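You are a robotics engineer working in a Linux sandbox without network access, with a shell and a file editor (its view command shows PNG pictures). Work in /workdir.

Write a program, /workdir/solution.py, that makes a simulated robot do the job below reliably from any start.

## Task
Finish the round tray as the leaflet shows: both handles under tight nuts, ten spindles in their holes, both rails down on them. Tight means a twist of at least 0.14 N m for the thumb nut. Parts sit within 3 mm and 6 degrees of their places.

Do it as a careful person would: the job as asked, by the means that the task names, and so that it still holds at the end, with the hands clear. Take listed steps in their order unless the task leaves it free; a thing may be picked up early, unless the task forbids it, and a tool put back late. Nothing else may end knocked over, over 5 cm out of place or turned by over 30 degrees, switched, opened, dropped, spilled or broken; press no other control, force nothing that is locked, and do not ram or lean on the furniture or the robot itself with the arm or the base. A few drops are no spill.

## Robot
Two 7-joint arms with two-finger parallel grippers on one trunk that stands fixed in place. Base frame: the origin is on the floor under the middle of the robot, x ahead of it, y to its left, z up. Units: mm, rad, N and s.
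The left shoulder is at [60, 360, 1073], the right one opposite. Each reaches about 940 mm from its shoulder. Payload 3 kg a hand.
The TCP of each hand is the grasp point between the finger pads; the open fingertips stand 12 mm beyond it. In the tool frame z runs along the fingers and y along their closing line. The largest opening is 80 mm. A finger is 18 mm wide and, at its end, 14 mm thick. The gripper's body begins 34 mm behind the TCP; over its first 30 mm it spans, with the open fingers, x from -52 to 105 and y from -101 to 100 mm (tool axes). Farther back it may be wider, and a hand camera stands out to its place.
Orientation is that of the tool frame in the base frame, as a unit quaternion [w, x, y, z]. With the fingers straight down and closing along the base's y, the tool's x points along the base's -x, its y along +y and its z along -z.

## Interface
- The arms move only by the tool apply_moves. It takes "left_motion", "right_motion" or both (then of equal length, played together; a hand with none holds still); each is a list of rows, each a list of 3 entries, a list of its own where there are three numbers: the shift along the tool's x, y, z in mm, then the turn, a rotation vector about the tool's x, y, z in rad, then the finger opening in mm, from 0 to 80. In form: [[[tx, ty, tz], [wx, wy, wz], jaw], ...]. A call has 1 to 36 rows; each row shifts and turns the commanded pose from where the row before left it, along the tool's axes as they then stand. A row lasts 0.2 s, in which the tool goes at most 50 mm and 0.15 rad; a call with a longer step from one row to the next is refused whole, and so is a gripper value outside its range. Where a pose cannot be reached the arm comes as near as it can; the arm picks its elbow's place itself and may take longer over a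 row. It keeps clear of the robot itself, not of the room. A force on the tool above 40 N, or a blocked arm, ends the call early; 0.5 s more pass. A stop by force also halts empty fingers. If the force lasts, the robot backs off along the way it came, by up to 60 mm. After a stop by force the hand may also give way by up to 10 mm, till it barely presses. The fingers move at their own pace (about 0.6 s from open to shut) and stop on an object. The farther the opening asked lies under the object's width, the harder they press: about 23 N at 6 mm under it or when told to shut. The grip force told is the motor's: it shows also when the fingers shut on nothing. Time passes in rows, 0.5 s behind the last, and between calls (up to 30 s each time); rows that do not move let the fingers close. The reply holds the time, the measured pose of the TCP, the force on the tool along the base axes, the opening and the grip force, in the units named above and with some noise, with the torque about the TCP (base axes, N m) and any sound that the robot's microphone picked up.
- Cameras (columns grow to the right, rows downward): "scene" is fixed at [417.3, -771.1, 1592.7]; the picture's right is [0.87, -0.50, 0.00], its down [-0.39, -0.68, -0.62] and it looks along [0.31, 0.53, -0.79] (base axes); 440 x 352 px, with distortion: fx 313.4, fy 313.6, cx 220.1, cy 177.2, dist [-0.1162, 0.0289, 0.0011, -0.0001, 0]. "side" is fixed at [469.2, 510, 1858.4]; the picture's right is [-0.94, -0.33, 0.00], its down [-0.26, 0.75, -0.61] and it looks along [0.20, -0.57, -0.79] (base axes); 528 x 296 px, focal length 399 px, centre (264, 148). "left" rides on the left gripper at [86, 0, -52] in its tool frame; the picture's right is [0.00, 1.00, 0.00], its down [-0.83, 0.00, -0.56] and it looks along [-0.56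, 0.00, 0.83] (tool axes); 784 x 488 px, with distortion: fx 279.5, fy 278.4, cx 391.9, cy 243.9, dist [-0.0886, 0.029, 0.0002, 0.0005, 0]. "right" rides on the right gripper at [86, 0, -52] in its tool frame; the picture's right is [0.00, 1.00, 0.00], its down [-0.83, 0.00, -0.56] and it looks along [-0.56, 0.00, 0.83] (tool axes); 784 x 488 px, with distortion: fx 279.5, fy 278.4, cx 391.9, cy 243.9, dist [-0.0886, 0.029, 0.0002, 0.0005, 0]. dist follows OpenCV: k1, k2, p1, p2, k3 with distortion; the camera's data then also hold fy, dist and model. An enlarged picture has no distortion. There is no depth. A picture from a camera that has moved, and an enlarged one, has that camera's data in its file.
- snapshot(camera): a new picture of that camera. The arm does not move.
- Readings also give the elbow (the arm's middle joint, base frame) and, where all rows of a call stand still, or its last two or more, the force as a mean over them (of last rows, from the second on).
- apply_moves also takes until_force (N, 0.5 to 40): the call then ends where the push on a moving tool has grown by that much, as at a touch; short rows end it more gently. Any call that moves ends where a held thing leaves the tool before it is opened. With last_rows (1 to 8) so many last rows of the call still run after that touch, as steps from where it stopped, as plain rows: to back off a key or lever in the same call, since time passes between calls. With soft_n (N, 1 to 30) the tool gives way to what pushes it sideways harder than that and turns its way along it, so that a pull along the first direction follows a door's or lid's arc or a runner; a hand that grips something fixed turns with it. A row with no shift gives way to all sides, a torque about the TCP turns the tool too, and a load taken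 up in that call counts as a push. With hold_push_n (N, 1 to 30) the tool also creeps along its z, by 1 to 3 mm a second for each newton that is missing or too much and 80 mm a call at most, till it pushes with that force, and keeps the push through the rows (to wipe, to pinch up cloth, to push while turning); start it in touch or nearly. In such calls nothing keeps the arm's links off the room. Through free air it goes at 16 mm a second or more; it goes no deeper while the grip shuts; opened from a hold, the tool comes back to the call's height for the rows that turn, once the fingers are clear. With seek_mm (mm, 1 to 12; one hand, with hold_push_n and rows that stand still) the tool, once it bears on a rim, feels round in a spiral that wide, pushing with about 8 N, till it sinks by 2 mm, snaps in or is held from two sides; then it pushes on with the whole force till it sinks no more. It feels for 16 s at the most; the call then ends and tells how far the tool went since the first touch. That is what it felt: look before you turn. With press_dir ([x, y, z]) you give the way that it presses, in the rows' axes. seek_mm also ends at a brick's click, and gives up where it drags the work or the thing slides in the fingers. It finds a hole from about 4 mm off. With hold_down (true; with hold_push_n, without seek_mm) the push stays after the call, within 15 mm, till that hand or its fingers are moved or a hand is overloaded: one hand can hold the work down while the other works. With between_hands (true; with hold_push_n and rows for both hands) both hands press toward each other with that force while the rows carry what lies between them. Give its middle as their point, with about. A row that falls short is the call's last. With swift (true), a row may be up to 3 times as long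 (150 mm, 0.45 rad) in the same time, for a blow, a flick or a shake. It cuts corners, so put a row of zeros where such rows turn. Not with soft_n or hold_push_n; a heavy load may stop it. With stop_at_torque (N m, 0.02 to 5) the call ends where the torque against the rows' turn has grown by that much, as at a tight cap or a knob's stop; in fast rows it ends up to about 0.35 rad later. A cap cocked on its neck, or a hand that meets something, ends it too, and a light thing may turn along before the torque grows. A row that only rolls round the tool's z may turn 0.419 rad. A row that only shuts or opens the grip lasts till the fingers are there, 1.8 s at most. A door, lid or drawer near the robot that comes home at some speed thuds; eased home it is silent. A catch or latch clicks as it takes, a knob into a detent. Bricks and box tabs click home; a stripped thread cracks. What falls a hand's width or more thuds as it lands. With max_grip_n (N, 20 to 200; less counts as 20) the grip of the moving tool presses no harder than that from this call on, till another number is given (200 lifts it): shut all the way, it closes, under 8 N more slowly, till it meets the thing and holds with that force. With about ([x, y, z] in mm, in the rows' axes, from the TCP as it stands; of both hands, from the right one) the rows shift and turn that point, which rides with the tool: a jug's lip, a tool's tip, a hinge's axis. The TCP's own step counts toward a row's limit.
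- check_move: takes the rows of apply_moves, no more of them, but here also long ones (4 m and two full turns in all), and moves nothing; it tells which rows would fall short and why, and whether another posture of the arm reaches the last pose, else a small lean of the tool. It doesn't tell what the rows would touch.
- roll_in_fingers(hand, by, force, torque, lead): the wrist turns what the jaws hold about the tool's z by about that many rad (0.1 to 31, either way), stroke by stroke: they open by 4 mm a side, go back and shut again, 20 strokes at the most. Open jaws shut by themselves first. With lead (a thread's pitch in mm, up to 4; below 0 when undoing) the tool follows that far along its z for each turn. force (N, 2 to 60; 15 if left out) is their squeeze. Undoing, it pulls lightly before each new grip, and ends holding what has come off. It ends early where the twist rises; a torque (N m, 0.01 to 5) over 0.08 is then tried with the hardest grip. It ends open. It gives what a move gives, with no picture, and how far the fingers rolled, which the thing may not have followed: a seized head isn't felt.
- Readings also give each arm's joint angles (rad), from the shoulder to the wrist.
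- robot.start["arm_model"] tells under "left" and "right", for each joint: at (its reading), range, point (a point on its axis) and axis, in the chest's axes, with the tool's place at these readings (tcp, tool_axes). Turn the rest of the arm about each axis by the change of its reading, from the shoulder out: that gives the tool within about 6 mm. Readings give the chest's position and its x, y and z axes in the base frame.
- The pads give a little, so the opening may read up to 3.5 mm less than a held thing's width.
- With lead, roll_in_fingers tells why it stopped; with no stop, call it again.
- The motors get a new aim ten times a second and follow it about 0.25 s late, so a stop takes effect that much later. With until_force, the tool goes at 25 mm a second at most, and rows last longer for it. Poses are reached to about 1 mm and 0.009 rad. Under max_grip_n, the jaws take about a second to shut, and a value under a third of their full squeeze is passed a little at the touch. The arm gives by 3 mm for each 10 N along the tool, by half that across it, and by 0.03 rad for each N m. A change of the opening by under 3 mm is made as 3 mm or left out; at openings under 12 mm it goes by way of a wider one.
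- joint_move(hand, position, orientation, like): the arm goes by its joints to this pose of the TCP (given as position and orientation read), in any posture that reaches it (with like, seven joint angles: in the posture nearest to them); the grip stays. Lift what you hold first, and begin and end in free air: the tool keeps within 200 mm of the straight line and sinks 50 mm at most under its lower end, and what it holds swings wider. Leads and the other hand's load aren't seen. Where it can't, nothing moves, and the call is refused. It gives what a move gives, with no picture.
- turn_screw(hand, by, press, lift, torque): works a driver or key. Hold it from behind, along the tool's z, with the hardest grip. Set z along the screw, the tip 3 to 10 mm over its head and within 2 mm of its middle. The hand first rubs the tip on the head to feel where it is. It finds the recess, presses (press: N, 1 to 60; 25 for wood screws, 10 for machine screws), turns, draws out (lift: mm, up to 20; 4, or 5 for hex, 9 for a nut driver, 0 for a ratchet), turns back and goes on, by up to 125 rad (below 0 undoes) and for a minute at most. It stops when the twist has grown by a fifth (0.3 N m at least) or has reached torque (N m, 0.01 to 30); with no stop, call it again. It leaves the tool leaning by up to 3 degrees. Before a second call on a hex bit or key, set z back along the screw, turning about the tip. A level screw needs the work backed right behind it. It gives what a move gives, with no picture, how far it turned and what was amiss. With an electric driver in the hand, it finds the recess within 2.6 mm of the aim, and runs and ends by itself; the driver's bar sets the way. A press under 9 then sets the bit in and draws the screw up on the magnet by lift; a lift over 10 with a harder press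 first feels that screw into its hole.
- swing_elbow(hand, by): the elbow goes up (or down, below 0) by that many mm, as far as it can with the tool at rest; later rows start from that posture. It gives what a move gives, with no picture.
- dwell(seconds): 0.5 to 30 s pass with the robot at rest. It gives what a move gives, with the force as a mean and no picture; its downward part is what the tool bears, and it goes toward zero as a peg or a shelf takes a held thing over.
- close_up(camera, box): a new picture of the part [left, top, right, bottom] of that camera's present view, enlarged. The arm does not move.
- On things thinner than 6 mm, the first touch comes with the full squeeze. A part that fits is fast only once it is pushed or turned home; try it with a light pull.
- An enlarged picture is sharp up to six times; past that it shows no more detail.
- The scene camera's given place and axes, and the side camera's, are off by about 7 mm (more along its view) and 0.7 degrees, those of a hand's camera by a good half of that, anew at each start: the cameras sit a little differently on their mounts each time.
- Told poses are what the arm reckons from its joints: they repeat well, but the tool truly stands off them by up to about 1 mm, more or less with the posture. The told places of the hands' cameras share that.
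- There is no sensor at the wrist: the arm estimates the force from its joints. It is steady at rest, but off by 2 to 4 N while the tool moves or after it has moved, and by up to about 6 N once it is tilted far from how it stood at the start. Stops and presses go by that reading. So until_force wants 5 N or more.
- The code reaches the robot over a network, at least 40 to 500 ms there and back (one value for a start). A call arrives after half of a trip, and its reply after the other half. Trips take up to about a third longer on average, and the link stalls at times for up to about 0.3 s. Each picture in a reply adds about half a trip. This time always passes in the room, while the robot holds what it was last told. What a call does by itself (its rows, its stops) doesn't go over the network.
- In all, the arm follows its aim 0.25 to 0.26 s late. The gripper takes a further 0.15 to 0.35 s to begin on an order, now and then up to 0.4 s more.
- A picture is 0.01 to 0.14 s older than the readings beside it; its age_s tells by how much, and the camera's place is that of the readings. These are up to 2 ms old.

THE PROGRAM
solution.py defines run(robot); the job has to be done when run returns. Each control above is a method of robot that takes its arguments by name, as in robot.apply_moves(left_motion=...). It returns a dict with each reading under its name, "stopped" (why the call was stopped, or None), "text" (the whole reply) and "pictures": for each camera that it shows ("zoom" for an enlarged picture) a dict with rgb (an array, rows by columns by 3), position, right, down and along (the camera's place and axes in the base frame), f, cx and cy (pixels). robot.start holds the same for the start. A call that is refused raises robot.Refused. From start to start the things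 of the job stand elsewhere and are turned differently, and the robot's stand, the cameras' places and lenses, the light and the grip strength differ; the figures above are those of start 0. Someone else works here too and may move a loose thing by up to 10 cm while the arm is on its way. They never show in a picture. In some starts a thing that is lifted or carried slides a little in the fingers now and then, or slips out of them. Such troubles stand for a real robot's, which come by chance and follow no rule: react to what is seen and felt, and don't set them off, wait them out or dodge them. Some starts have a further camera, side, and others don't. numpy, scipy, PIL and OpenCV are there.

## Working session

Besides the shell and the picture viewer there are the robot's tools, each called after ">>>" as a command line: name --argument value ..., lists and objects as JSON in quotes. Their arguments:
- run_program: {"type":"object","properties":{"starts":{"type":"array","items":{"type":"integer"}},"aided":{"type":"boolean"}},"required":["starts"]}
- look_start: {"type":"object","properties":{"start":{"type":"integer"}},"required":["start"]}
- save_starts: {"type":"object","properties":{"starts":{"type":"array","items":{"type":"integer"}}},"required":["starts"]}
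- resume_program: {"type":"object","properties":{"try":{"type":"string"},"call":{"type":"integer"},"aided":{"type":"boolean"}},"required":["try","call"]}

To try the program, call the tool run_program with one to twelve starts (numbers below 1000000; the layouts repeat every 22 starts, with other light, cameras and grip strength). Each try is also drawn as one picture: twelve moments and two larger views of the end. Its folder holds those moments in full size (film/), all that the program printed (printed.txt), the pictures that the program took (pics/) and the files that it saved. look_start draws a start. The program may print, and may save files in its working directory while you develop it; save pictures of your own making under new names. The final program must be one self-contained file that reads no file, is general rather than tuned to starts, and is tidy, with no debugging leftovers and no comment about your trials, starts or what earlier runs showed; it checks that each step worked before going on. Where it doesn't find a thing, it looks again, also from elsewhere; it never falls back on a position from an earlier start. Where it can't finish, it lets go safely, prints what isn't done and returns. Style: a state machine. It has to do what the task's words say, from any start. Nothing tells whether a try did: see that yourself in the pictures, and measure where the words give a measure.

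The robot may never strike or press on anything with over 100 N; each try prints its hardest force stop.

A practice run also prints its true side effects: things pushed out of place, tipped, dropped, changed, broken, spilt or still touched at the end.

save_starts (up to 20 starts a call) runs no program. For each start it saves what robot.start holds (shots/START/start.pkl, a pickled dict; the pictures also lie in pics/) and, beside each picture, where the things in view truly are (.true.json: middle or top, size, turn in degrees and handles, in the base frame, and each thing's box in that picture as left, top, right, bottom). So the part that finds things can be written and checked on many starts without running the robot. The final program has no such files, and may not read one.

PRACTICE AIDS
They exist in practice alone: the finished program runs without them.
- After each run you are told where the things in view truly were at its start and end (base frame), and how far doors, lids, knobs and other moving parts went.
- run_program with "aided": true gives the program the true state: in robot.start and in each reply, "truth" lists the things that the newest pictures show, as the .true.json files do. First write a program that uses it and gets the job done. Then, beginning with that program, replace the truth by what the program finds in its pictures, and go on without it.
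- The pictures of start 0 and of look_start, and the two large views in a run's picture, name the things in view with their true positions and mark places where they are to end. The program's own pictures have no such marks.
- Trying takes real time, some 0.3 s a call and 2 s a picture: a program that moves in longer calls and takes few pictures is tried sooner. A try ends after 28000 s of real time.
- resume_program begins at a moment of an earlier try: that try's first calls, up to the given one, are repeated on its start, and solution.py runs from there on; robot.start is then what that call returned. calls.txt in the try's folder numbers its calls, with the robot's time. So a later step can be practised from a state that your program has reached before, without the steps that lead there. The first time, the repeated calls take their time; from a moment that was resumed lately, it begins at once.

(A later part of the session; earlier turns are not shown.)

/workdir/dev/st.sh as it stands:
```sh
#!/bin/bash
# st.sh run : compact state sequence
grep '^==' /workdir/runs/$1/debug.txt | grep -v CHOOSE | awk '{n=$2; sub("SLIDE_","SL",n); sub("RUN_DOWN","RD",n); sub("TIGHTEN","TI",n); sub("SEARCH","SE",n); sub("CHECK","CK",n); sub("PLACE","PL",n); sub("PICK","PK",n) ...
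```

>>> run_program --starts '[45,46,47,48,49,50,51,52,53,54]'

```text
start 45: the program ran to its end; ended at 1611 s after 756 calls; force stops 0; side effects: none; picture: runs/042_start45/film.png
truly, at the start (base frame, mm): rose tray board middle [765.0, -265.0, 747.0], turned -90.0 degrees; spindle middle [870.0, 100.0, 758.0], turned -90.0 degrees; spindle middle [870.0, 35.0, 758.0], turned -90.0 degrees; spindle middle [870.0, -30.0, 758.0], turned -90.0 degrees; spindle middle [815.0, 100.0, 758.0], turned -90.0 degrees; spindle middle [815.0, 35.0, 758.0], turned -90.0 degrees; spindle middle [815.0, -30.0, 758.0], turned -90.0 degrees; spindle middle [760.0, 100.0, 758.0], turned -90.0 degrees; spindle middle [760.0, 35.0, 758.0], turned -90.0 degrees; spindle middle [760.0, -30.0, 758.0], turned -90.0 degrees; spindle middle [705.0, 100.0, 758.0], turned -90.0 degrees; curved rail middle [720.0, -502.0, 736.0], turned 8.0 degrees; bow handle middle [734.0, -609.0, 748.0], turned -82.0 degrees; curved rail middle [727.0, -554.0, 736.0], turned 8.0 degrees; bow handle middle [740.0, -654.0, 748.0], turned -82.0 degrees; thumb nut middle [652.0, 110.0, 739.0], turned 0.0 degrees
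truly, at the end (base frame, mm): rose tray board middle [683.0, -263.0, 747.0], turned -87.0 degrees; spindle middle [814.0, -301.0, 781.0], turned -161.0 degrees; spindle middle [826.0, -257.0, 777.0], turned 168.0 degrees; spindle middle [788.0, -167.0, 777.0], turned -107.0 degrees; spindle middle [815.0, -208.0, 777.0], turned 167.0 degrees; spindle middle [708.0, 37.0, 758.0], turned -90.0 degrees; spindle middle [708.0, -28.0, 758.0], turned -90.0 degrees; spindle middle [653.0, 102.0, 758.0], turned -90.0 degrees; spindle middle [797.0, -350.0, 777.0], turned 138.0 degrees; spindle middle [653.0, -28.0, 758.0], turned -90.0 degrees; spindle middle [598.0, 102.0, 758.0], turned -90.0 degrees; curved rail middle [717.0, -505.0, 736.0], turned 11.0 degrees; bow handle middle [678.0, -142.0, 779.0], turned 92.0 degrees; curved rail middle [727.0, -554.0, 736.0], turned 8.0 degrees; bow handle middle [689.0, -384.0, 779.0], turned -88.0 degrees; thumb nut middle [746.0, -382.0, 773.0], turned -37.0 degrees
Not done: far rail, near spindle 1, near spindle 2, near spindle 3, near spindle 4, near spindle 5, near rail.

start 46: the program ran to its end; ended at 1850 s after 966 calls; force stops 0; side effects: none; picture: runs/042_start46/film.png
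truly, at the start (base frame, mm): rose tray board middle [752.0, -269.0, 747.0], turned -91.0 degrees; spindle middle [870.0, 105.0, 758.0], turned -92.0 degrees; spindle middle [867.0, 40.0, 758.0], turned -92.0 degrees; spindle middle [865.0, -25.0, 758.0], turned -92.0 degrees; spindle middle [815.0, 107.0, 758.0], turned -92.0 degrees; spindle middle [812.0, 42.0, 758.0], turned -92.0 degrees; spindle middle [810.0, -23.0, 758.0], turned -92.0 degrees; spindle middle [760.0, 110.0, 758.0], turned -92.0 degrees; spindle middle [757.0, 45.0, 758.0], turned -92.0 degrees; spindle middle [755.0, -20.0, 758.0], turned -92.0 degrees; spindle middle [705.0, 112.0, 758.0], turned -92.0 degrees; curved rail middle [720.0, -509.0, 736.0], turned -1.0 degrees; bow handle middle [719.0, -617.0, 748.0], turned -91.0 degrees; curved rail middle [719.0, -561.0, 736.0], turned -1.0 degrees; bow handle middle [718.0, -662.0, 748.0], turned -91.0 degrees; thumb nut middle [653.0, 124.0, 739.0], turned -2.0 degrees
truly, at the end (base frame, mm): rose tray board middle [744.0, -278.0, 747.0], turned -90.0 degrees; spindle middle [878.0, -326.0, 777.0], turned 135.0 degrees; spindle middle [887.0, -277.0, 777.0], turned 74.0 degrees; spindle middle [852.0, -185.0, 777.0], turned -106.0 degrees; spindle middle [878.0, -229.0, 777.0], turned 79.0 degrees; spindle middle [635.0, -371.0, 777.0], turned -59.0 degrees; spindle middle [609.0, -230.0, 777.0], turned -107.0 degrees; spindle middle [634.0, -187.0, 777.0], turned -107.0 degrees; spindle middle [854.0, -369.0, 777.0], turned 163.0 degrees; spindle middle [610.0, -328.0, 777.0], turned -122.0 degrees; spindle middle [601.0, -279.0, 777.0], turned -123.0 degrees; curved rail middle [868.0, -277.0, 801.0], turned -90.0 degrees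; bow handle middle [743.0, -157.0, 779.0], turned 90.0 degrees; curved rail middle [619.0, -279.0, 801.0], turned 90.0 degrees; bow handle middle [744.0, -400.0, 779.0], turned -90.0 degrees; thumb nut middle [802.0, -400.0, 773.0], turned -45.0 degrees
The tray is finished.

start 47: the program ran to its end; ended at 1642 s after 845 calls; force stops 0; side effects: none; picture: runs/042_start47/film.png
truly, at the start (base frame, mm): rose tray board middle [772.0, -266.0, 747.0], turned -93.0 degrees; spindle middle [870.0, 100.0, 758.0], turned -90.0 degrees; spindle middle [870.0, 35.0, 758.0], turned -90.0 degrees; spindle middle [870.0, -30.0, 758.0], turned -90.0 degrees; spindle middle [815.0, 100.0, 758.0], turned -90.0 degrees; spindle middle [815.0, 35.0, 758.0], turned -90.0 degrees; spindle middle [815.0, -30.0, 758.0], turned -90.0 degrees; spindle middle [760.0, 100.0, 758.0], turned -90.0 degrees; spindle middle [760.0, 35.0, 758.0], turned -90.0 degrees; spindle middle [760.0, -30.0, 758.0], turned -90.0 degrees; spindle middle [705.0, 100.0, 758.0], turned -90.0 degrees; curved rail middle [773.0, -496.0, 736.0], turned 2.0 degrees; bow handle middle [777.0, -603.0, 748.0], turned -88.0 degrees; curved rail middle [775.0, -548.0, 736.0], turned 2.0 degrees; bow handle middle [778.0, -648.0, 748.0], turned -88.0 degrees; thumb nut middle [652.0, 110.0, 739.0], turned 0.0 degrees
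truly, at the end (base frame, mm): rose tray board middle [749.0, -254.0, 747.0], turned -96.0 degrees; spindle middle [877.0, -317.0, 777.0], turned 129.0 degrees; spindle middle [891.0, -269.0, 777.0], turned 160.0 degrees; spindle middle [867.0, -174.0, 777.0], turned -110.0 degrees; spindle middle [888.0, -220.0, 777.0], turned 175.0 degrees; spindle middle [630.0, -335.0, 777.0], turned 145.0 degrees; spindle middle [620.0, -192.0, 777.0], turned -109.0 degrees; spindle middle [649.0, -152.0, 777.0], turned -110.0 degrees; spindle middle [848.0, -357.0, 777.0], turned 140.0 degrees; spindle middle [610.0, -289.0, 777.0], turned -110.0 degrees; spindle middle [607.0, -239.0, 777.0], turned -110.0 degrees; curved rail middle [873.0, -267.0, 801.0], turned -96.0 degrees; bow handle middle [761.0, -134.0, 779.0], turned 84.0 degrees; curved rail middle [625.0, -242.0, 801.0], turned 84.0 degrees; bow handle middle [737.0, -375.0, 779.0], turned -96.0 degrees; thumb nut middle [794.0, -382.0, 773.0], turned -45.0 degrees
The tray is finished.

start 48: the program ran to its end; ended at 1811 s after 858 calls; force stops 0; side effects: none; picture: runs/042_start48/film.png
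truly, at the start (base frame, mm): rose tray board middle [757.0, -264.0, 747.0], turned -95.0 degrees; spindle middle [870.0, 100.0, 758.0], turned -90.0 degrees; spindle middle [870.0, 35.0, 758.0], turned -90.0 degrees; spindle middle [870.0, -30.0, 758.0], turned -90.0 degrees; spindle middle [815.0, 100.0, 758.0], turned -90.0 degrees; spindle middle [815.0, 35.0, 758.0], turned -90.0 degrees; spindle middle [815.0, -30.0, 758.0], turned -90.0 degrees; spindle middle [760.0, 100.0, 758.0], turned -90.0 degrees; spindle middle [760.0, 35.0, 758.0], turned -90.0 degrees; spindle middle [760.0, -30.0, 758.0], turned -90.0 degrees; spindle middle [705.0, 100.0, 758.0], turned -90.0 degrees; curved rail middle [765.0, -497.0, 736.0], turned 0.0 degrees; bow handle middle [765.0, -605.0, 748.0], turned -90.0 degrees; curved rail middle [765.0, -549.0, 736.0], turned 0.0 degrees; bow handle middle [765.0, -650.0, 748.0], turned -90.0 degrees; thumb nut middle [652.0, 110.0, 739.0], turned 0.0 degrees
truly, at the end (base frame, mm): rose tray board middle [742.0, -274.0, 747.0], turned -96.0 degrees; spindle middle [870.0, -338.0, 777.0], turned 158.0 degrees; spindle middle [884.0, -290.0, 777.0], turned 158.0 degrees; spindle middle [861.0, -195.0, 777.0], turned -112.0 degrees; spindle middle [881.0, -241.0, 777.0], turned 157.0 degrees; spindle middle [623.0, -353.0, 777.0], turned 143.0 degrees; spindle middle [614.0, -211.0, 777.0], turned -111.0 degrees; spindle middle [643.0, -171.0, 777.0], turned -112.0 degrees; spindle middle [841.0, -378.0, 777.0], turned 143.0 degrees; spindle middle [603.0, -308.0, 777.0], turned -112.0 degrees; spindle middle [600.0, -259.0, 777.0], turned -112.0 degrees; curved rail middle [866.0, -288.0, 801.0], turned -97.0 degrees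; bow handle middle [756.0, -154.0, 779.0], turned 83.0 degrees; curved rail middle [618.0, -261.0, 801.0], turned 84.0 degrees; bow handle middle [728.0, -396.0, 779.0], turned -96.0 degrees; thumb nut middle [786.0, -402.0, 773.0], turned -51.0 degrees
The tray is finished.

start 49: the program ran to its end; ended at 1755 s after 913 calls; force stops 0; side effects: none; picture: runs/042_start49/film.png
truly, at the start (base frame, mm): rose tray board middle [767.0, -246.0, 747.0], turned -91.0 degrees; spindle middle [870.0, 108.0, 758.0], turned -90.0 degrees; spindle middle [871.0, 43.0, 758.0], turned -90.0 degrees; spindle middle [871.0, -22.0, 758.0], turned -90.0 degrees; spindle middle [815.0, 107.0, 758.0], turned -90.0 degrees; spindle middle [816.0, 42.0, 758.0], turned -90.0 degrees; spindle middle [816.0, -23.0, 758.0], turned -90.0 degrees; spindle middle [760.0, 107.0, 758.0], turned -90.0 degrees; spindle middle [761.0, 42.0, 758.0], turned -90.0 degrees; spindle middle [761.0, -23.0, 758.0], turned -90.0 degrees; spindle middle [705.0, 107.0, 758.0], turned -90.0 degrees; curved rail middle [753.0, -507.0, 736.0], turned -12.0 degrees; bow handle middle [731.0, -613.0, 748.0], turned -102.0 degrees; curved rail middle [743.0, -558.0, 736.0], turned -12.0 degrees; bow handle middle [722.0, -657.0, 748.0], turned -102.0 degrees; thumb nut middle [652.0, 116.0, 739.0], turned 0.0 degrees
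truly, at the end (base frame, mm): rose tray board middle [748.0, -252.0, 747.0], turned -94.0 degrees; spindle middle [879.0, -309.0, 777.0], turned 130.0 degrees; spindle middle [891.0, -261.0, 777.0], turned -169.0 degrees; spindle middle [864.0, -166.0, 777.0], turned -104.0 degrees; spindle middle [885.0, -211.0, 777.0], turned 159.0 degrees; spindle middle [611.0, -292.0, 777.0], turned 103.0 degrees; spindle middle [645.0, -153.0, 777.0], turned -75.0 degrees; spindle middle [633.0, -337.0, 777.0], turned 131.0 degrees; spindle middle [852.0, -350.0, 777.0], turned 135.0 degrees; spindle middle [606.0, -243.0, 777.0], turned -109.0 degrees; spindle middle [617.0, -194.0, 777.0], turned -108.0 degrees; curved rail middle [873.0, -260.0, 801.0], turned -94.0 degrees; bow handle middle [755.0, -131.0, 779.0], turned 86.0 degrees; curved rail middle [624.0, -244.0, 801.0], turned 87.0 degrees; bow handle middle [740.0, -373.0, 779.0], turned -94.0 degrees; thumb nut middle [799.0, -377.0, 773.0], turned -46.0 degrees
The tray is finished.

start 50: the program ran to its end; ended at 559 s after 370 calls; force stops 0; side effects: none; picture: runs/042_start50/film.png
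truly, at the start (base frame, mm): rose tray board middle [747.0, -260.0, 747.0], turned -93.0 degrees; spindle middle [870.0, 100.0, 758.0], turned -90.0 degrees; spindle middle [870.0, 35.0, 758.0], turned -90.0 degrees; spindle middle [870.0, -30.0, 758.0], turned -90.0 degrees; spindle middle [815.0, 100.0, 758.0], turned -90.0 degrees; spindle middle [815.0, 35.0, 758.0], turned -90.0 degrees; spindle middle [815.0, -30.0, 758.0], turned -90.0 degrees; spindle middle [760.0, 100.0, 758.0], turned -90.0 degrees; spindle middle [760.0, 35.0, 758.0], turned -90.0 degrees; spindle middle [760.0, -30.0, 758.0], turned -90.0 degrees; spindle middle [705.0, 100.0, 758.0], turned -90.0 degrees; curved rail middle [776.0, -501.0, 736.0], turned -5.0 degrees; bow handle middle [767.0, -609.0, 748.0], turned -95.0 degrees; curved rail middle [771.0, -553.0, 736.0], turned -5.0 degrees; bow handle middle [763.0, -653.0, 748.0], turned -95.0 degrees; thumb nut middle [652.0, 110.0, 739.0], turned 0.0 degrees
truly, at the end (base frame, mm): rose tray board middle [747.0, -260.0, 747.0], turned -93.0 degrees; spindle middle [870.0, 100.0, 758.0], turned -90.0 degrees; spindle middle [870.0, 35.0, 758.0], turned -90.0 degrees; spindle middle [870.0, -30.0, 758.0], turned -90.0 degrees; spindle middle [815.0, 100.0, 758.0], turned -90.0 degrees; spindle middle [815.0, 35.0, 758.0], turned -90.0 degrees; spindle middle [815.0, -30.0, 758.0], turned -90.0 degrees; spindle middle [760.0, 100.0, 758.0], turned -90.0 degrees; spindle middle [760.0, 35.0, 758.0], turned -90.0 degrees; spindle middle [760.0, -30.0, 758.0], turned -90.0 degrees; spindle middle [705.0, 100.0, 758.0], turned -90.0 degrees; curved rail middle [776.0, -501.0, 736.0], turned -5.0 degrees; bow handle middle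 [796.0, -147.0, 779.0], turned 67.0 degrees; curved rail middle [771.0, -553.0, 736.0], turned -5.0 degrees; bow handle middle [700.0, -371.0, 779.0], turned 67.0 degrees; thumb nut middle [652.0, 110.0, 739.0], turned 0.0 degrees
Not done: near left nut, near right nut, far left nut, far right nut, far spindle 1, far spindle 2, far spindle 3, far spindle 4, far spindle 5, far rail, near spindle 1, near spindle 2, near spindle 3, near spindle 4, near spindle 5, near rail.

start 51: the program ran to its end; ended at 1743 s after 853 calls; force stops 0; side effects: none; picture: runs/042_start51/film.png
truly, at the start (base frame, mm): rose tray board middle [762.0, -270.0, 747.0], turned -92.0 degrees; spindle middle [867.0, 103.0, 758.0], turned -91.0 degrees; spindle middle [866.0, 38.0, 758.0], turned -91.0 degrees; spindle middle [865.0, -27.0, 758.0], turned -91.0 degrees; spindle middle [812.0, 103.0, 758.0], turned -91.0 degrees; spindle middle [811.0, 38.0, 758.0], turned -91.0 degrees; spindle middle [810.0, -27.0, 758.0], turned -91.0 degrees; spindle middle [757.0, 104.0, 758.0], turned -91.0 degrees; spindle middle [756.0, 39.0, 758.0], turned -91.0 degrees; spindle middle [755.0, -26.0, 758.0], turned -91.0 degrees; spindle middle [702.0, 105.0, 758.0], turned -91.0 degrees; curved rail middle [757.0, -505.0, 736.0], turned 4.0 degrees; bow handle middle [765.0, -612.0, 748.0], turned -86.0 degrees; curved rail middle [761.0, -557.0, 736.0], turned 4.0 degrees; bow handle middle [768.0, -657.0, 748.0], turned -86.0 degrees; thumb nut middle [649.0, 115.0, 739.0], turned -1.0 degrees
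truly, at the end (base frame, mm): rose tray board middle [748.0, -271.0, 747.0], turned -96.0 degrees; spindle middle [876.0, -334.0, 777.0], turned 127.0 degrees; spindle middle [890.0, -286.0, 777.0], turned 174.0 degrees; spindle middle [867.0, -191.0, 777.0], turned -112.0 degrees; spindle middle [887.0, -236.0, 777.0], turned 157.0 degrees; spindle middle [629.0, -351.0, 777.0], turned 137.0 degrees; spindle middle [620.0, -208.0, 777.0], turned -112.0 degrees; spindle middle [649.0, -168.0, 777.0], turned -113.0 degrees; spindle middle [847.0, -374.0, 777.0], turned 139.0 degrees; spindle middle [609.0, -305.0, 777.0], turned -112.0 degrees; spindle middle [606.0, -256.0, 777.0], turned -113.0 degrees; curved rail middle [872.0, -284.0, 801.0], turned -96.0 degrees; bow handle middle [760.0, -150.0, 779.0], turned 84.0 degrees; curved rail middle [624.0, -257.0, 801.0], turned 84.0 degrees; bow handle middle [736.0, -391.0, 779.0], turned -96.0 degrees; thumb nut middle [793.0, -398.0, 773.0], turned -50.0 degrees
The tray is finished.

start 52: the program ran to its end; ended at 1994 s after 918 calls; force stops 0; side effects: gt spindle4 on the floor; gt spindle8 on the floor; picture: runs/042_start52/film.png
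truly, at the start (base frame, mm): rose tray board middle [768.0, -271.0, 747.0], turned -92.0 degrees; spindle middle [866.0, 98.0, 758.0], turned -87.0 degrees; spindle middle [869.0, 34.0, 758.0], turned -87.0 degrees; spindle middle [872.0, -31.0, 758.0], turned -87.0 degrees; spindle middle [811.0, 96.0, 758.0], turned -87.0 degrees; spindle middle [814.0, 31.0, 758.0], turned -87.0 degrees; spindle middle [817.0, -34.0, 758.0], turned -87.0 degrees; spindle middle [756.0, 93.0, 758.0], turned -87.0 degrees; spindle middle [759.0, 28.0, 758.0], turned -87.0 degrees; spindle middle [762.0, -37.0, 758.0], turned -87.0 degrees; spindle middle [701.0, 91.0, 758.0], turned -87.0 degrees; curved rail middle [779.0, -500.0, 736.0], turned -1.0 degrees; bow handle middle [777.0, -608.0, 748.0], turned -91.0 degrees; curved rail middle [778.0, -552.0, 736.0], turned -1.0 degrees; bow handle middle [777.0, -653.0, 748.0], turned -91.0 degrees; thumb nut middle [648.0, 98.0, 739.0], turned 3.0 degrees
truly, at the end (base frame, mm): rose tray board middle [757.0, -280.0, 747.0], turned -92.0 degrees; spindle middle [890.0, -333.0, 777.0], turned 135.0 degrees; spindle middle [901.0, -284.0, 777.0], turned 166.0 degrees; spindle middle [870.0, -191.0, 777.0], turned -104.0 degrees; spindle middle [893.0, -235.0, 777.0], turned 165.0 degrees; spindle middle [348.0, -379.0, 8.0], turned 96.0 degrees; spindle middle [594.0, -150.0, 728.0], turned 14.0 degrees; spindle middle [723.0, -205.0, 768.0], turned 98.0 degrees; spindle middle [864.0, -375.0, 777.0], turned 153.0 degrees; spindle middle [741.0, -624.0, 8.0], turned 92.0 degrees; spindle middle [612.0, -273.0, 778.0], turned -79.0 degrees; curved rail middle [882.0, -283.0, 801.0], turned -92.0 degrees; bow handle middle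 [762.0, -158.0, 779.0], turned 88.0 degrees; curved rail middle [621.0, -312.0, 764.0], turned 52.0 degrees; bow handle middle [753.0, -401.0, 779.0], turned -92.0 degrees; thumb nut middle [811.0, -403.0, 773.0], turned -41.0 degrees
Not done: near rail.

start 53: the program ran to its end; ended at 1304 s after 563 calls; force stops 0; side effects: none; picture: runs/042_start53/film.png
truly, at the start (base frame, mm): rose tray board middle [747.0, -255.0, 747.0], turned -91.0 degrees; spindle middle [870.0, 100.0, 758.0], turned -90.0 degrees; spindle middle [870.0, 35.0, 758.0], turned -90.0 degrees; spindle middle [870.0, -30.0, 758.0], turned -90.0 degrees; spindle middle [815.0, 100.0, 758.0], turned -90.0 degrees; spindle middle [815.0, 35.0, 758.0], turned -90.0 degrees; spindle middle [815.0, -30.0, 758.0], turned -90.0 degrees; spindle middle [760.0, 100.0, 758.0], turned -90.0 degrees; spindle middle [760.0, 35.0, 758.0], turned -90.0 degrees; spindle middle [760.0, -30.0, 758.0], turned -90.0 degrees; spindle middle [705.0, 100.0, 758.0], turned -90.0 degrees; curved rail middle [760.0, -493.0, 736.0], turned 6.0 degrees; bow handle middle [772.0, -600.0, 748.0], turned -84.0 degrees; curved rail middle [766.0, -545.0, 736.0], turned 6.0 degrees; bow handle middle [776.0, -645.0, 748.0], turned -84.0 degrees; thumb nut middle [652.0, 110.0, 739.0], turned 0.0 degrees
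truly, at the end (base frame, mm): rose tray board middle [677.0, -255.0, 747.0], turned -92.0 degrees; spindle middle [760.0, 99.0, 758.0], turned -91.0 degrees; spindle middle [761.0, 34.0, 758.0], turned -91.0 degrees; spindle middle [760.0, -30.0, 758.0], turned -90.0 degrees; spindle middle [706.0, 99.0, 758.0], turned -91.0 degrees; spindle middle [706.0, 35.0, 758.0], turned -91.0 degrees; spindle middle [705.0, -29.0, 758.0], turned -90.0 degrees; spindle middle [651.0, 100.0, 758.0], turned -91.0 degrees; spindle middle [650.0, 35.0, 758.0], turned -105.0 degrees; spindle middle [650.0, -29.0, 758.0], turned -90.0 degrees; spindle middle [596.0, 101.0, 758.0], turned -91.0 degrees; curved rail middle [760.0, -493.0, 736.0], turned 6.0 degrees; bow handle middle [681.0, -133.0, 779.0], turned 88.0 degrees; curved rail middle [766.0, -545.0, 736.0], turned 6.0 degrees; bow handle middle [674.0, -376.0, 779.0], turned -92.0 degrees; thumb nut middle [731.0, -378.0, 773.0], turned -45.0 degrees
Not done: far spindle 1, far spindle 2, far spindle 3, far spindle 4, far spindle 5, far rail, near spindle 1, near spindle 2, near spindle 3, near spindle 4, near spindle 5, near rail.

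start 54: the program ran to its end; ended at 1584 s after 830 calls; force stops 0; side effects: none; picture: runs/042_start54/film.png
truly, at the start (base frame, mm): rose tray board middle [768.0, -259.0, 747.0], turned -87.0 degrees; spindle middle [870.0, 100.0, 758.0], turned -90.0 degrees; spindle middle [870.0, 35.0, 758.0], turned -90.0 degrees; spindle middle [870.0, -30.0, 758.0], turned -90.0 degrees; spindle middle [815.0, 100.0, 758.0], turned -90.0 degrees; spindle middle [815.0, 35.0, 758.0], turned -90.0 degrees; spindle middle [815.0, -30.0, 758.0], turned -90.0 degrees; spindle middle [760.0, 100.0, 758.0], turned -90.0 degrees; spindle middle [760.0, 35.0, 758.0], turned -90.0 degrees; spindle middle [760.0, -30.0, 758.0], turned -90.0 degrees; spindle middle [705.0, 100.0, 758.0], turned -90.0 degrees; curved rail middle [756.0, -494.0, 736.0], turned -2.0 degrees; bow handle middle [752.0, -601.0, 748.0], turned -92.0 degrees; curved rail middle [754.0, -546.0, 736.0], turned -2.0 degrees; bow handle middle [750.0, -646.0, 748.0], turned -92.0 degrees; thumb nut middle [652.0, 110.0, 739.0], turned 0.0 degrees
truly, at the end (base frame, mm): rose tray board middle [737.0, -243.0, 747.0], turned -90.0 degrees; spindle middle [871.0, -292.0, 777.0], turned 150.0 degrees; spindle middle [880.0, -243.0, 777.0], turned 149.0 degrees; spindle middle [846.0, -151.0, 777.0], turned -120.0 degrees; spindle middle [871.0, -194.0, 777.0], turned 149.0 degrees; spindle middle [628.0, -336.0, 777.0], turned 150.0 degrees; spindle middle [602.0, -195.0, 777.0], turned -106.0 degrees; spindle middle [627.0, -151.0, 777.0], turned -106.0 degrees; spindle middle [847.0, -335.0, 777.0], turned 149.0 degrees; spindle middle [603.0, -293.0, 777.0], turned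 -120.0 degrees; spindle middle [594.0, -244.0, 777.0], turned -106.0 degrees; curved rail middle [861.0, -243.0, 801.0], turned -90.0 degrees; bow handle middle [737.0, -122.0, 779.0], turned 90.0 degrees; curved rail middle [612.0, -244.0, 801.0], turned 90.0 degrees; bow handle middle [737.0, -365.0, 779.0], turned -90.0 degrees; thumb nut middle [796.0, -365.0, 773.0], turned -41.0 degrees
The tray is finished.
```

```bash
cd /workdir; for s in 45 50 52 53; do echo "--- $s"; dev/st.sh 042_start$s; done
```

```text
--- 45
PARK_LEFT0 FIND_TRAY1 CALIBRATE5 SE19 PK35 PL43 SE46 PK55 PL63 CK74 PK77 PL86 CK97 PK100 PL109 CK123 RD126 RD153 TI157 PK203 PL212 CK226 RD229 RD256 TI260 SLTRAY295 PK317 PL326 CK340 RD343 RD370 TI374 PK414 PL423 CK446 RD449 RD476 TI480 PK526 SLHOLDER534 PL538 CK584 SE587 PK596 PL605 CK627 PK630 PL639 CK661 PK664 PL673 CK687 PK690 PL699 CK713 PK716 PL725 LEAVE749 
--- 50
PARK_LEFT0 FIND_TRAY1 CALIBRATE5 SE19 PK35 PL43 SE47 PK68 PL76 CK87 PK90 PL99 CK110 PK113 PL122 CK280 SE300 PK308 PL316 LEAVE363 
--- 52
PARK_LEFT0 FIND_TRAY1 CALIBRATE5 SE19 PK35 PL44 CK55 PK58 PL67 CK78 PK81 PL90 CK104 RD107 RD134 TI138 PK175 PL184 CK198 RD201 RD228 TI232 SLTRAY261 PK283 PL291 CK314 RD317 RD344 TI348 PK385 PL394 CK408 RD411 RD438 TI442 PK479 SLHOLDER487 PL491 CK505 SE508 PK517 PL526 CK540 PK543 PL552 CK566 PK569 PL578 CK592 PK595 PL604 CK618 PK621 PL630 CK641 SLTRAY644 PK666 PL674 CK688 PK691 PL700 CK714 PK717 PL726 CK772 PK775 PL784 CK798 PK801 SLHOLDER809 PL812 CK826 PK829 PL838 CK849 SE877 LEAVE917 
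--- 53
PARK_LEFT0 FIND_TRAY1 CALIBRATE5 SE19 PK35 PL43 CK54 PK57 PL66 CK77 PK80 PL89 CK103 RD106 RD133 TI137 PK174 PL183 CK197 RD200 RD227 TI231 SLTRAY260 PK282 PL291 CK313 RD316 RD343 TI347 PK384 PL393 CK416 RD419 RD446 TI450 PK487 SLHOLDER495 PL499 SE503 PK520 PL528 LEAVE556 
```

```bash
cd /workdir; cat dev/lg.sh; dev/lg.sh 042_start50 0 130 170 | head -150
```

```text
#!/bin/bash
# lg.sh run from to : the log between two call numbers
awk -v a=$2 -v b=$3 '/^ +#[0-9]+/{n=substr($1,2)+0} /^==/{n=$4+0} n>=a && n<=b' /workdir/runs/$1/debug.txt | grep -vE 'snapshot|close_up' | sed -E 's/ +/ /g; s/\[ /[/g; s/ \]/]/g; s/-0\. /0 /g; s/-0\.\]/0]/g; s/0\. /0 /g; s/0\.\]/0]/g; s/ q6 [0-9.]+//; s/apply //; s/stopped in row/row/; s/\(right hand\)//' | cut -c1-${4:-150}
== PARK_LEFT call 0 t0 cpu0 
 #1 t3 n0 [550.2 -382.4 1017.6] y0.00 [0 0] f [0.7 -1.7 0.3] w 80.0 
== FIND_TRAY call 1 t3 cpu0 
 #2 t4 n6 [619.6 -430.5 1052.8] y0.00 [0 0] f [-0.3 -0.8 0.2] w 80.0 
 #4 t7 n11 [620.5 -169.5 1052.7] y0.00 [0 0] f [1.2 -1.6 1.5] w 80.0 
== CALIBRATE call 5 t7 cpu1 
 #6 t12 n15 [737.9 -261.1 956.8] y-1.42 [0 0] f [0.8 -1.2 1.6] w 80.0 
 #8 t15 n16 [738.3 -260.6 957.4] y0.15 [0 0] f [-0.1 -2.3 1.] w 80.0 
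 #10 t19 n16 [737.9 -259.9 956.9] y1.71 [0 0] f [1.4 -2.9 2.6] w 80.0 
 #12 t23 n16 [738. -260.3 957.2] y3.29 [0 0] f [0 -2. 1.6] w 80.0 
 #14 t25 n7 [698.3 -299.9 907.6] y3.14 [0 -0.35] f [-0.8 -0.4 0] w 80.0 
 #16 t27 n8 [717.4 -260.2 907.2] y3.14 [0.4 0] f [0.5 -0.4 1.4] w 80.0 
 #18 t30 n8 [698.6 -219.8 906.8] y3.15 [0 0.35] f [0.2 -0.1 2.5] w 80.0 
 fit tray v7 r12 0.90 [747.1 -258.6 759.8] d [-2.9 1.4 -3.2 0 0 1.9]
 fit tray v7 r6 0.90 [747.1 -258.6 759.8] d [0 0 0 0 0 0]
 fit tray v7 r2 0.90 [747.1 -258.6 759.8] d [0 0 0 0 0 0]
== SEARCH call 19 t30 cpu1 
 #20 t33 n12 [676.8 21.2 949.8] y3.69 [0 0] f [0.3 -1.3 -0.6] w 80.0 
 #22 t37 n16 [677.1 21.4 949.8] y2.12 [0 0] f [-0.1 -1.9 0.8] w 80.0 
 #24 t41 n16 [677.2 21.9 949.8] y0.55 [0 0] f [0.6 -0.6 1.8] w 80.0 
 #26 t45 n16 [677.4 21.3 949.8] y-1.01 [0 0] f [0.8 -2. 0.1] w 80.0 
 fit tray v4 r3.0 0.83 [746.4 -259.2 759.2] d [-0.7 -0.6 -0.6 0 0 0.2]
 marks 0.67
 #28 t61 n23 [727.6 -559. 951.2] y-1.86 [0 0] f [1.4 -0.1 1.3] w 80.0 
 #30 t64 n16 [727.4 -558.3 950.2] y-0.29 [0 0] f [1.6 -1.8 0.9] w 80.0 
 #32 t68 n16 [727.2 -558.5 949.4] y1.28 [0 -0.01] f [-0.5 -1.9 1.3] w 80.0 
 #34 t72 n16 [727.1 -558.3 949.6] y2.85 [0 0] f [-0.2 -0.6 0.2] w 80.0 
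 fit tray v4 r3.0 0.84 [748. -258.6 760.7] d [1.6 0.6 0.8 0 0 -0.3]
 marks 0.72
 loose n(652,11,729) n(652,61,729) n(652,-39,729) n(652,111,729) s(760,101,758) s(815,36,758) s(815,101,758) s(814,-29,758) s(760,-29,758) s(870,36,758) s(870,-29,758) s(
== CHOOSE call 35 t72 cpu14 
 plan handle cost 0.5 w9 [767. -607. 756.] y-0.08 [0 0] -> left handle [796. -146. 787.] y2.74 [0 0]
== PICK call 35 t72 cpu14 left handle try1
 #36 t80 n26 [767.3 -607.4 868.2] y-0.09 [0 0] f [-0.8 -1.4 -0.2] w 25.7 
 fit handle v1 r4.0 0.92 [767.2 -607.4 729.2] d [-0.1 0 0 0 0 0]
 #38 t85 n19 [767. -607.8 785.4] y-0.08 [0 0] f [0 -2. 1.8] w 25.7 
 fit handle v1 r4.0 0.99 [767.2 -607.9 729.3] d [0 -0.5 0.1 0 0 -0.1]
 #40 t86 n2 [767.8 -607.9 775.9] y-0.09 [0.01 0] f [-1. 0.1 2.1] w 25.7 
 #41 t88 n8 [767.9 -607.9 756.] y-0.09 [0 0] f [-0.7 -1.4 1.] w 25.7 
 #42 t90 n2 [767.1 -607.8 755.8] y-0.09 [0 0] f [0.4 -1.7 1.2] w 9.8 g42 
== LIFT call 42 t90 cpu14 left handle try1
 #43 t91 n5 [767.2 -607.9 770.7] y-0.09 [0 0] f [-0.6 -2. -2.3] w 9.8 g42 
== PLACE call 43 t91 cpu14 left handle try1
 #44 t92 n4 [767.2 -607.9 830.6] y-0.09 [0 0] f [1.8 -2.6 0.2] w 9.8 g43 
 #45 t97 n25 [791.2 -212.9 828.8] y2.33 [0 0] f [-0.4 -2.4 1.6] w 0.0 g33 STOP row 19 : the held thing left the tool; the commanded pose is now the measured one 
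 #46 t98 n2 [791.1 -212.7 828.9] y2.33 [0 0] f [-0.5 -1.7 2.6] w 0.0 g34 
 #47 t99 n2 [791.1 -212.7 828.9] y2.33 [0 0] f [-0.5 -1.7 2.7] w 26.1 
== SEARCH call 47 t99 cpu14 left handle try1
 #48 t100 n3 [791.3 -212.9 867.7] y2.33 [0 0] f [-1.1 -0.8 2.] w 26.1 
 #49 t103 n11 [791.2 -213. 950.6] y3.34 [0.01 0] f [0.2 -2.2 -0.3] w 80.0 
 #51 t107 n16 [791. -212.8 950.3] y1.77 [-0.01 0] f [1.1 -2.5 1.] w 80.0 
 #53 t111 n16 [792. -212.7 951.5] y0.20 [0 0] f [0.1 -1.6 0.1] w 80.0 
 #55 t115 n16 [791.5 -213.3 950.7] y-1.37 [0 0] f [-1.7 -2.2 -0.4] w 80.0 
 fit tray v4 r3.0 0.88 [747. -258.5 759.7] d [-1. 0.1 -0.1 0 0 0.1]
 marks 0.81
 fit nut v4 r4.0 0.90 [651.9 -37.6 729.2] d [0.3 1.1 0.4 0 0 0]
 fit spindle v4 r4.0 0.96 [815.3 -28.4 758.2] d [0.8 0.6 0.1 0 0 0]
 fit spindle v4 r4.0 0.98 [760.3 -28.4 758.3] d [0.7 0.5 0.3 0 0 -0.1]
 fit spindle v4 r4.0 0.96 [870.3 -28.4 758.] d [0.7 0.7 0.2 0 0 0]
 fallen handle wide 0.94 [790.2 -246.8 779.2] tilt 0
 #57 t129 n5 [790.3 -246.9 950] y-1.41 [0 0] f [0.1 -0.2 1.6] w 80.0 
 #60 t133 n16 [790.2 -246.7 950.1] y0.15 [0 0] f [-0.4 -1.3 1.1] w 80.0 
 #63 t137 n16 [790.2 -246.7 949.4] y1.72 [0 0] f [-0.2 0.1 0.8] w 80.0 
 #66 t141 n16 [790 -246.6 949.9] y3.29 [0 0] f [-0.1 -2.1 0.2] w 80.0 
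 fallen handle zoom 0.91 [790.3 -246.6 779.7] tilt 0
 loose n(652,11,729) n(652,61,729) n(652,-38,729) n(652,111,729) s(760,101,758) s(815,36,758) s(815,101,758) s(815,-28,758) s(760,-28,758) s(870,36,758) s(870,-28,758) s(
== CHOOSE call 68 t141 cpu29 left handle try1
 plan handle cost 0.1 w9 [790 -247. 787.] y2.12 [0 0] -> left handle [795. -146. 786.] y2.74 [0 0]
== PICK call 68 t141 cpu29 left handle try2
 #69 t146 n13 [790.1 -246.7 866.6] y2.12 [0 0] f [1.1 -1.6 2.4] w 25.4 
 fit handle v1 r4.0 0.92 [790.8 -247.1 760.7] d [0.5 -0.4 0.1 0 0 -0.1]
 #71 t149 n12 [790.8 -247.2 817.1] y2.12 [0 0] f [-1.4 -0.2 -0.2] w 25.4 
 fit handle v1 r4.0 0.95 [790.5 -247.2 760.9] d [-0.2 -0.1 0.2 0 0 0]
 #73 t150 n2 [790.8 -247.4 807.3] y2.12 [0 0] f [1.4 -0.6 2.1] w 25.4 
 #74 t152 n7 [789.9 -247.8 787.8] y2.11 [0 0] f [-0.2 -0.5 0.2] w 25.4 
 #75 t153 n2 [789.9 -247.8 787.8] y2.11 [0 0] f [-1.2 -0.8 2.1] w 9.8 g43 
== LIFT call 75 t153 cpu29 left handle try2
 #76 t154 n5 [790.5 -247.6 803.] y2.11 [0 0] f [0.3 -0.9 0.8] w 9.8 g43 
== PLACE call 76 t154 cpu29 left handle try2
 #77 t156 n2 [790 -247. 830.4] y2.11 [0 0] f [1.3 -2.5 0.1] w 9.8 g43 
 #78 t158 n8 [794.8 -146.2 830.7] y2.73 [0 0] f [0 -0.2 -0.2] w 9.8 g43 
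 fit handle-held v1 r2.5 0.98 [795.1 -146. 803.6] d [0.2 0.1 -0.2 -0.2 -0.2 0]
 fit tray v1 r4.0 1.00 [747. -258.9 760.4] d [-0.1 -0.4 0.5 0 0 0]
 marks 1.00
 #80 t160 n7 [795.1 -146.6 814.5] y2.74 [0 0] f [0.6 -0.6 0.5] w 9.8 g43 
 fit handle-held v1 r2.5 1.00 [795.2 -146.1 787.3] d [0 0 -0.1 0.1 -0.1 0]
 fit tray v1 r2.0 1.00 [746.9 -258.9 760.4] d [-0.1 0 0.6 0 0 0]
 marks 1.00
 #82 t162 n5 [794.7 -147.3 805.2] y2.74 [-0.01 0.01] f [0.2 -0.5 2.4] w 9.8 g43 
 #83 t165 n14 [795.5 -147.1 789.2] y2.74 [-0.01 0] f [0.8 -1. 0.5] w 9.8 g43 
 #84 t168 n18 [795.3 -146.8 787.6] y2.74 [0 0] f [0.1 -2.4 1.7] w 9.8 g43 STOP row 11 : the force on the tool changed by as much as was asked; the commanded pose now lies
 fit handle-held v1 r2.5 1.00 [795.3 -146.3 760.6] d [0 0 0 0 0 0]
 #86 t169 n2 [795.3 -147.3 788.] y2.74 [-0.01 0] f [0.3 -1.7 0.9] w 9.8 g43 
 #87 t170 n2 [795.3 -147.1 787.9] y2.74 [-0.01 0] f [0.9 -2.3 1.6] w 25.7 
== CHECK call 87 t170 cpu29 left handle try2
 #88 t172 n4 [795.7 -146.9 807.] y2.74 [-0.01 0] f [0.8 -1.6 0.1] w 25.7 
 #89 t173 n5 [794.9 -146.7 832.7] y2.74 [-0.01 0] f [-1.2 -1.7 -0.5] w 25.7 
 fit tray v1 r3.0 0.99 [746.8 -258.8 760] d [0 0.2 0.2 0 0 0]
 marks 1.00
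 fit handle v1 r4.0 0.99 [795.3 -146.5 760.4] d [0.6 0.1 0.4 0.1 0.1 -0.3]
== CHOOSE call 90 t173 cpu29 left handle try0
 plan handle cost 0.1 w9 [764. -652. 756.] y-0.08 [0 0] -> right handle [699. -371. 787.] y2.74 [0 0]
== PICK call 90 t173 cpu29 right handle try1
 #91 t174 n2 [794.8 -147.1 867.] y2.74 [-0.01 0] f [1.2 -1. -2.3] w 25.7 
 #92 t180 n25 [764. -652.1 867.3] y-0.08 [0 0] f [1.1 0.7 0.6] w 25.7 
 fit handle v1 r4.0 0.94 [763.8 -652.4 729.2] d [0.2 -0.1 0 0 0 0]
 #94 t184 n19 [764.4 -653.2 786.4] y-0.08 [0 0] f [-0.6 -3.4 1.9] w 25.7 
 fit handle v1 r4.0 1.00 [763.8 -652.4 729.7] d [0 -0.1 0.5 0 0 0]
 #96 t186 n2 [764.2 -652. 776.3] y-0.08 [0 0] f [0 -1.9 2.5] w 25.7 
 #97 t188 n8 [764.1 -652.7 756.1] y-0.08 [0.01 0] f [1.2 -2. 1.4] w 25.7 
 #98 t189 n2 [764. -652.7 756.1] y-0.08 [0.01 0] f [1.4 -2. 1.5] w 9.8 g43 
== LIFT call 98 t189 cpu29 right handle try1
 #99 t191 n5 [764. -652.8 771.4] y-0.08 [0.01 0] f [0.9 -1.4 -1.7] w 9.8 g43 
== PLACE call 99 t191 cpu29 right handle try1
 #100 t192 n3 [763.8 -652.4 820.2] y-0.08 [0.01 0] f [1.2 -1.8 0.8] w 9.8 g43 
 #101 t197 n25 [698.8 -371.1 820.2] y2.73 [-0.01 0] f [-1.6 -1.2 -0.1] w 9.8 g44 
 fit handle-held v1 r2.5 0.97 [699.4 -371.1 793.7] d [0.4 0 0 0 0.1 -0.1]
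 fit tray v1 r4.0 0.88 [747.8 -258.8 760.3] d [1. 0 0.5 0 0 0.1]
 marks 0.79
 #103 t199 n5 [699.7 -371. 813.5] y2.74 [-0.01 0] f [-0.6 -0.6 -0.3] w 9.8 g43 
 fit handle-held v1 r2.5 0.98 [700.4 -370.8 787.] d [0 0 0.1 0.1 0.2 0]
 fit tray v1 r2.0 0.93 [748. -258.7 760.4] d [0.1 0 0.6 0 0 -0.1]
 marks 0.88
 #105 t201 n5 [699.8 -371.3 804.8] y2.74 [0 0] f [-0.8 0.2 -0.6] w 9.8 g43 
 #106 t204 n14 [699.7 -370.7 788.3] y2.74 [0 0] f [0.7 -1. 0.3] w 9.8 g43 
 #107 t207 n18 [699.4 -370.5 787.6] y2.74 [0 0] f [-0.3 -1.1 3.] w 9.8 g43 STOP row 10 : the force on the tool changed by as much as was asked; the commanded pose now lie
 fit handle-held v1 r2.5 0.96 [700.3 -369.8 761.3] d [-0.1 0 0 0 0.1 0]
 #109 t208 n2 [699.4 -370.6 787.6] y2.74 [0 0] f [-0.2 -1. 2.4] w 9.8 g43 
 #110 t209 n2 [699.4 -370.6 787.6] y2.74 [0 0] f [-0.1 -1.2 2.] w 25.7 
== CHECK call 110 t209 cpu30 right handle try1
 #111 t211 n4 [699.5 -370.8 807.5] y2.74 [0 0] f [-0.3 -1.7 -0.5] w 25.7 
 #112 t212 n5 [699.1 -370.5 832.] y2.74 [0 0] f [0.5 -0.6 -0.1] w 25.7 
 fit tray v1 r3.0 0.85 [747.8 -258.4 760.5] d [-0.1 0.3 0.7 0 0 0]
 marks 0.68
 fit handle v1 r4.0 0.99 [700.3 -369.8 760.9] d [0.3 0.9 0.4 0.2 0 0]
== CHOOSE call 113 t212 cpu30 right handle try0
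 plan nut cost 0.3 w19 [652. -38. 746.] y3.14 [0 0] -> near left nut [742. -123. 788.] y-0.14 [0 0]
== PICK call 113 t212 cpu31 near left nut try1
 #114 t214 n2 [699.6 -370.6 868.1] y2.74 [0 0] f [-0.5 -1. 1.1] w 25.7 
 #115 t218 n15 [652.6 -37.3 867.5] y3.14 [-0.01 0] f [2. -0.8 0.5] w 30.4 
 fit nut v1 r4.0 0.84 [652.6 -38.4 729.2] d [0.7 -0.7 0 0 0 0]
 #117 t223 n21 [652.9 -38.2 775.8] y3.14 [0 0] f [-0.5 -0.7 2.2] w 30.4 
 fit nut v1 r4.0 0.72 [652.2 -38.8 729.1] d [-0.3 -0.4 -0.1 0 0 0.1]
 fit nut v1 r2.0 0.74 [652.2 -38.8 729.1] d [-0.3 -0.4 -0.1 0 0 0.1]
 fit nut v1 r7.0 0.70 [652.2 -38.8 729.1] d [-0.3 -0.4 -0.1 0 0 0.1]
 #119 t224 n2 [652.2 -39.3 766.3] y3.15 [0 0] f [1.5 -1.4 2.8] w 30.4 
 #120 t226 n8 [651.9 -38.2 746.3] y3.15 [0 0] f [-1.1 -1. 1.7] w 30.4 
 #121 t227 n2 [652.4 -38.7 745.9] y3.14 [0 0] f [0.5 -1. 0.4] w 19.1 g43 
== LIFT call 121 t227 cpu31 near left nut try1
 #122 t229 n5 [652.5 -39.1 760.6] y3.14 [0 0] f [1.3 -2.6 1.1] w 19.1 g43 
```

```bash
cd /workdir; ls runs/042_start50/pics | head -12; cat dev/off.py; python3 - <<'EOF'
import cv2, glob, numpy as np
fs=sorted(glob.glob('/workdir/runs/042_start50/pics/*right.png'))[3:7]
print(fs)
ims=[cv2.imread(f) for f in fs]
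cv2.imwrite('/tmp/a.png',np.vstack([np.hstack(ims[:2]),np.hstack(ims[2:])]))
EOF
```

```text
000_left.json
000_left.png
000_right.json
000_right.png
000_scene.json
000_scene.png
000_side.json
000_side.png
003_right.json
003_right.png
006_right.json
006_right.png
import pickle,time,glob,sys
for f in ('1_geometry','2_vision','3_parts'): exec(open(f'/workdir/dev/src/{f}.py').read())
np.set_printoptions(precision=2,suppress=True,linewidth=220)
def load(s):
    log,tr=pickle.load(open(f'/workdir/runs/022_start{s}/views.pkl','rb'))
    return [View(l[1],np.zeros(6),l[3]) for l in log],tr
def six(T): o=offset(np.eye(4),T); return np.r_[o[:3],np.degrees(o[3:])]
def draw(view,items,up=1):
    img=cv2.resize(view.rgb[:,:,::-1].astype(np.uint8),None,fx=up,fy=up,interpolation=cv2.INTER_CUBIC)
    for shape,where in items:
        p,n,t=outline(view,shape,where)
        for u,v in (view.project(carry(where,p))+.5)*up-.5: cv2.circle(img,(int(u*16),int(v*16)),14,(0,255,0),-1,cv2.LINE_AA,4)
    return img
for f in ('4_arm','5_job'): exec(open(f'/workdir/dev/src/{f}.py').read())
import json,re,os
_d=open('/workdir/dev/debug.py').read(); exec(_d[_d.index('def _pack'):_d.index('_ff = Job')])
def run_pics(run):
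    """call number -> picture file"""
    calls=[int(l.split()[0]) for l in open(f'/workdir/runs/{run}/calls.txt') if re.search('snapshot|close_up',l)]
    files=sorted((f for f in glob.glob(f'/workdir/runs/{run}/pics/*.png') if not os.path.basename(f).startswith('000')),key=lambda f:int(os.path.basename(f).split('_')[0]))
    return dict(zip(calls[len(calls)-len(files):],files))
def width_at(run,call):
    w=80
    for l in open(f'/workdir/runs/{run}/debug.txt'):
        m=re.match(r'\s+#(\d+) .* w ([\d.]+)',l)
        if m and int(m[1])<call: w=float(m[2])
    return w
def job_at(run,call):
    st=pickle.load(open(f'/workdir/runs/{run}/states.pkl','rb')); k=max(c for c in st if c<=call)
    class Rb: start=pickle.load(open('/workdir/shots/1/start.pkl','rb'))
    J=Job(Rb); _unpack(J,st[k][1]); return J
def view_at(run,call,J):
    f=run_pics(run)[call]; p=json.load(open(f[:-4]+'.json')); p['rgb']=cv2.imread(f)[:,:,::-1]
    return View(p,J.mount,width_at(run,call))
['/workdir/runs/042_start50/pics/008_right.png', '/workdir/runs/042_start50/pics/011_right.png', '/workdir/runs/042_start50/pics/013_right.png', '/workdir/runs/042_start50/pics/016_right.png']
```

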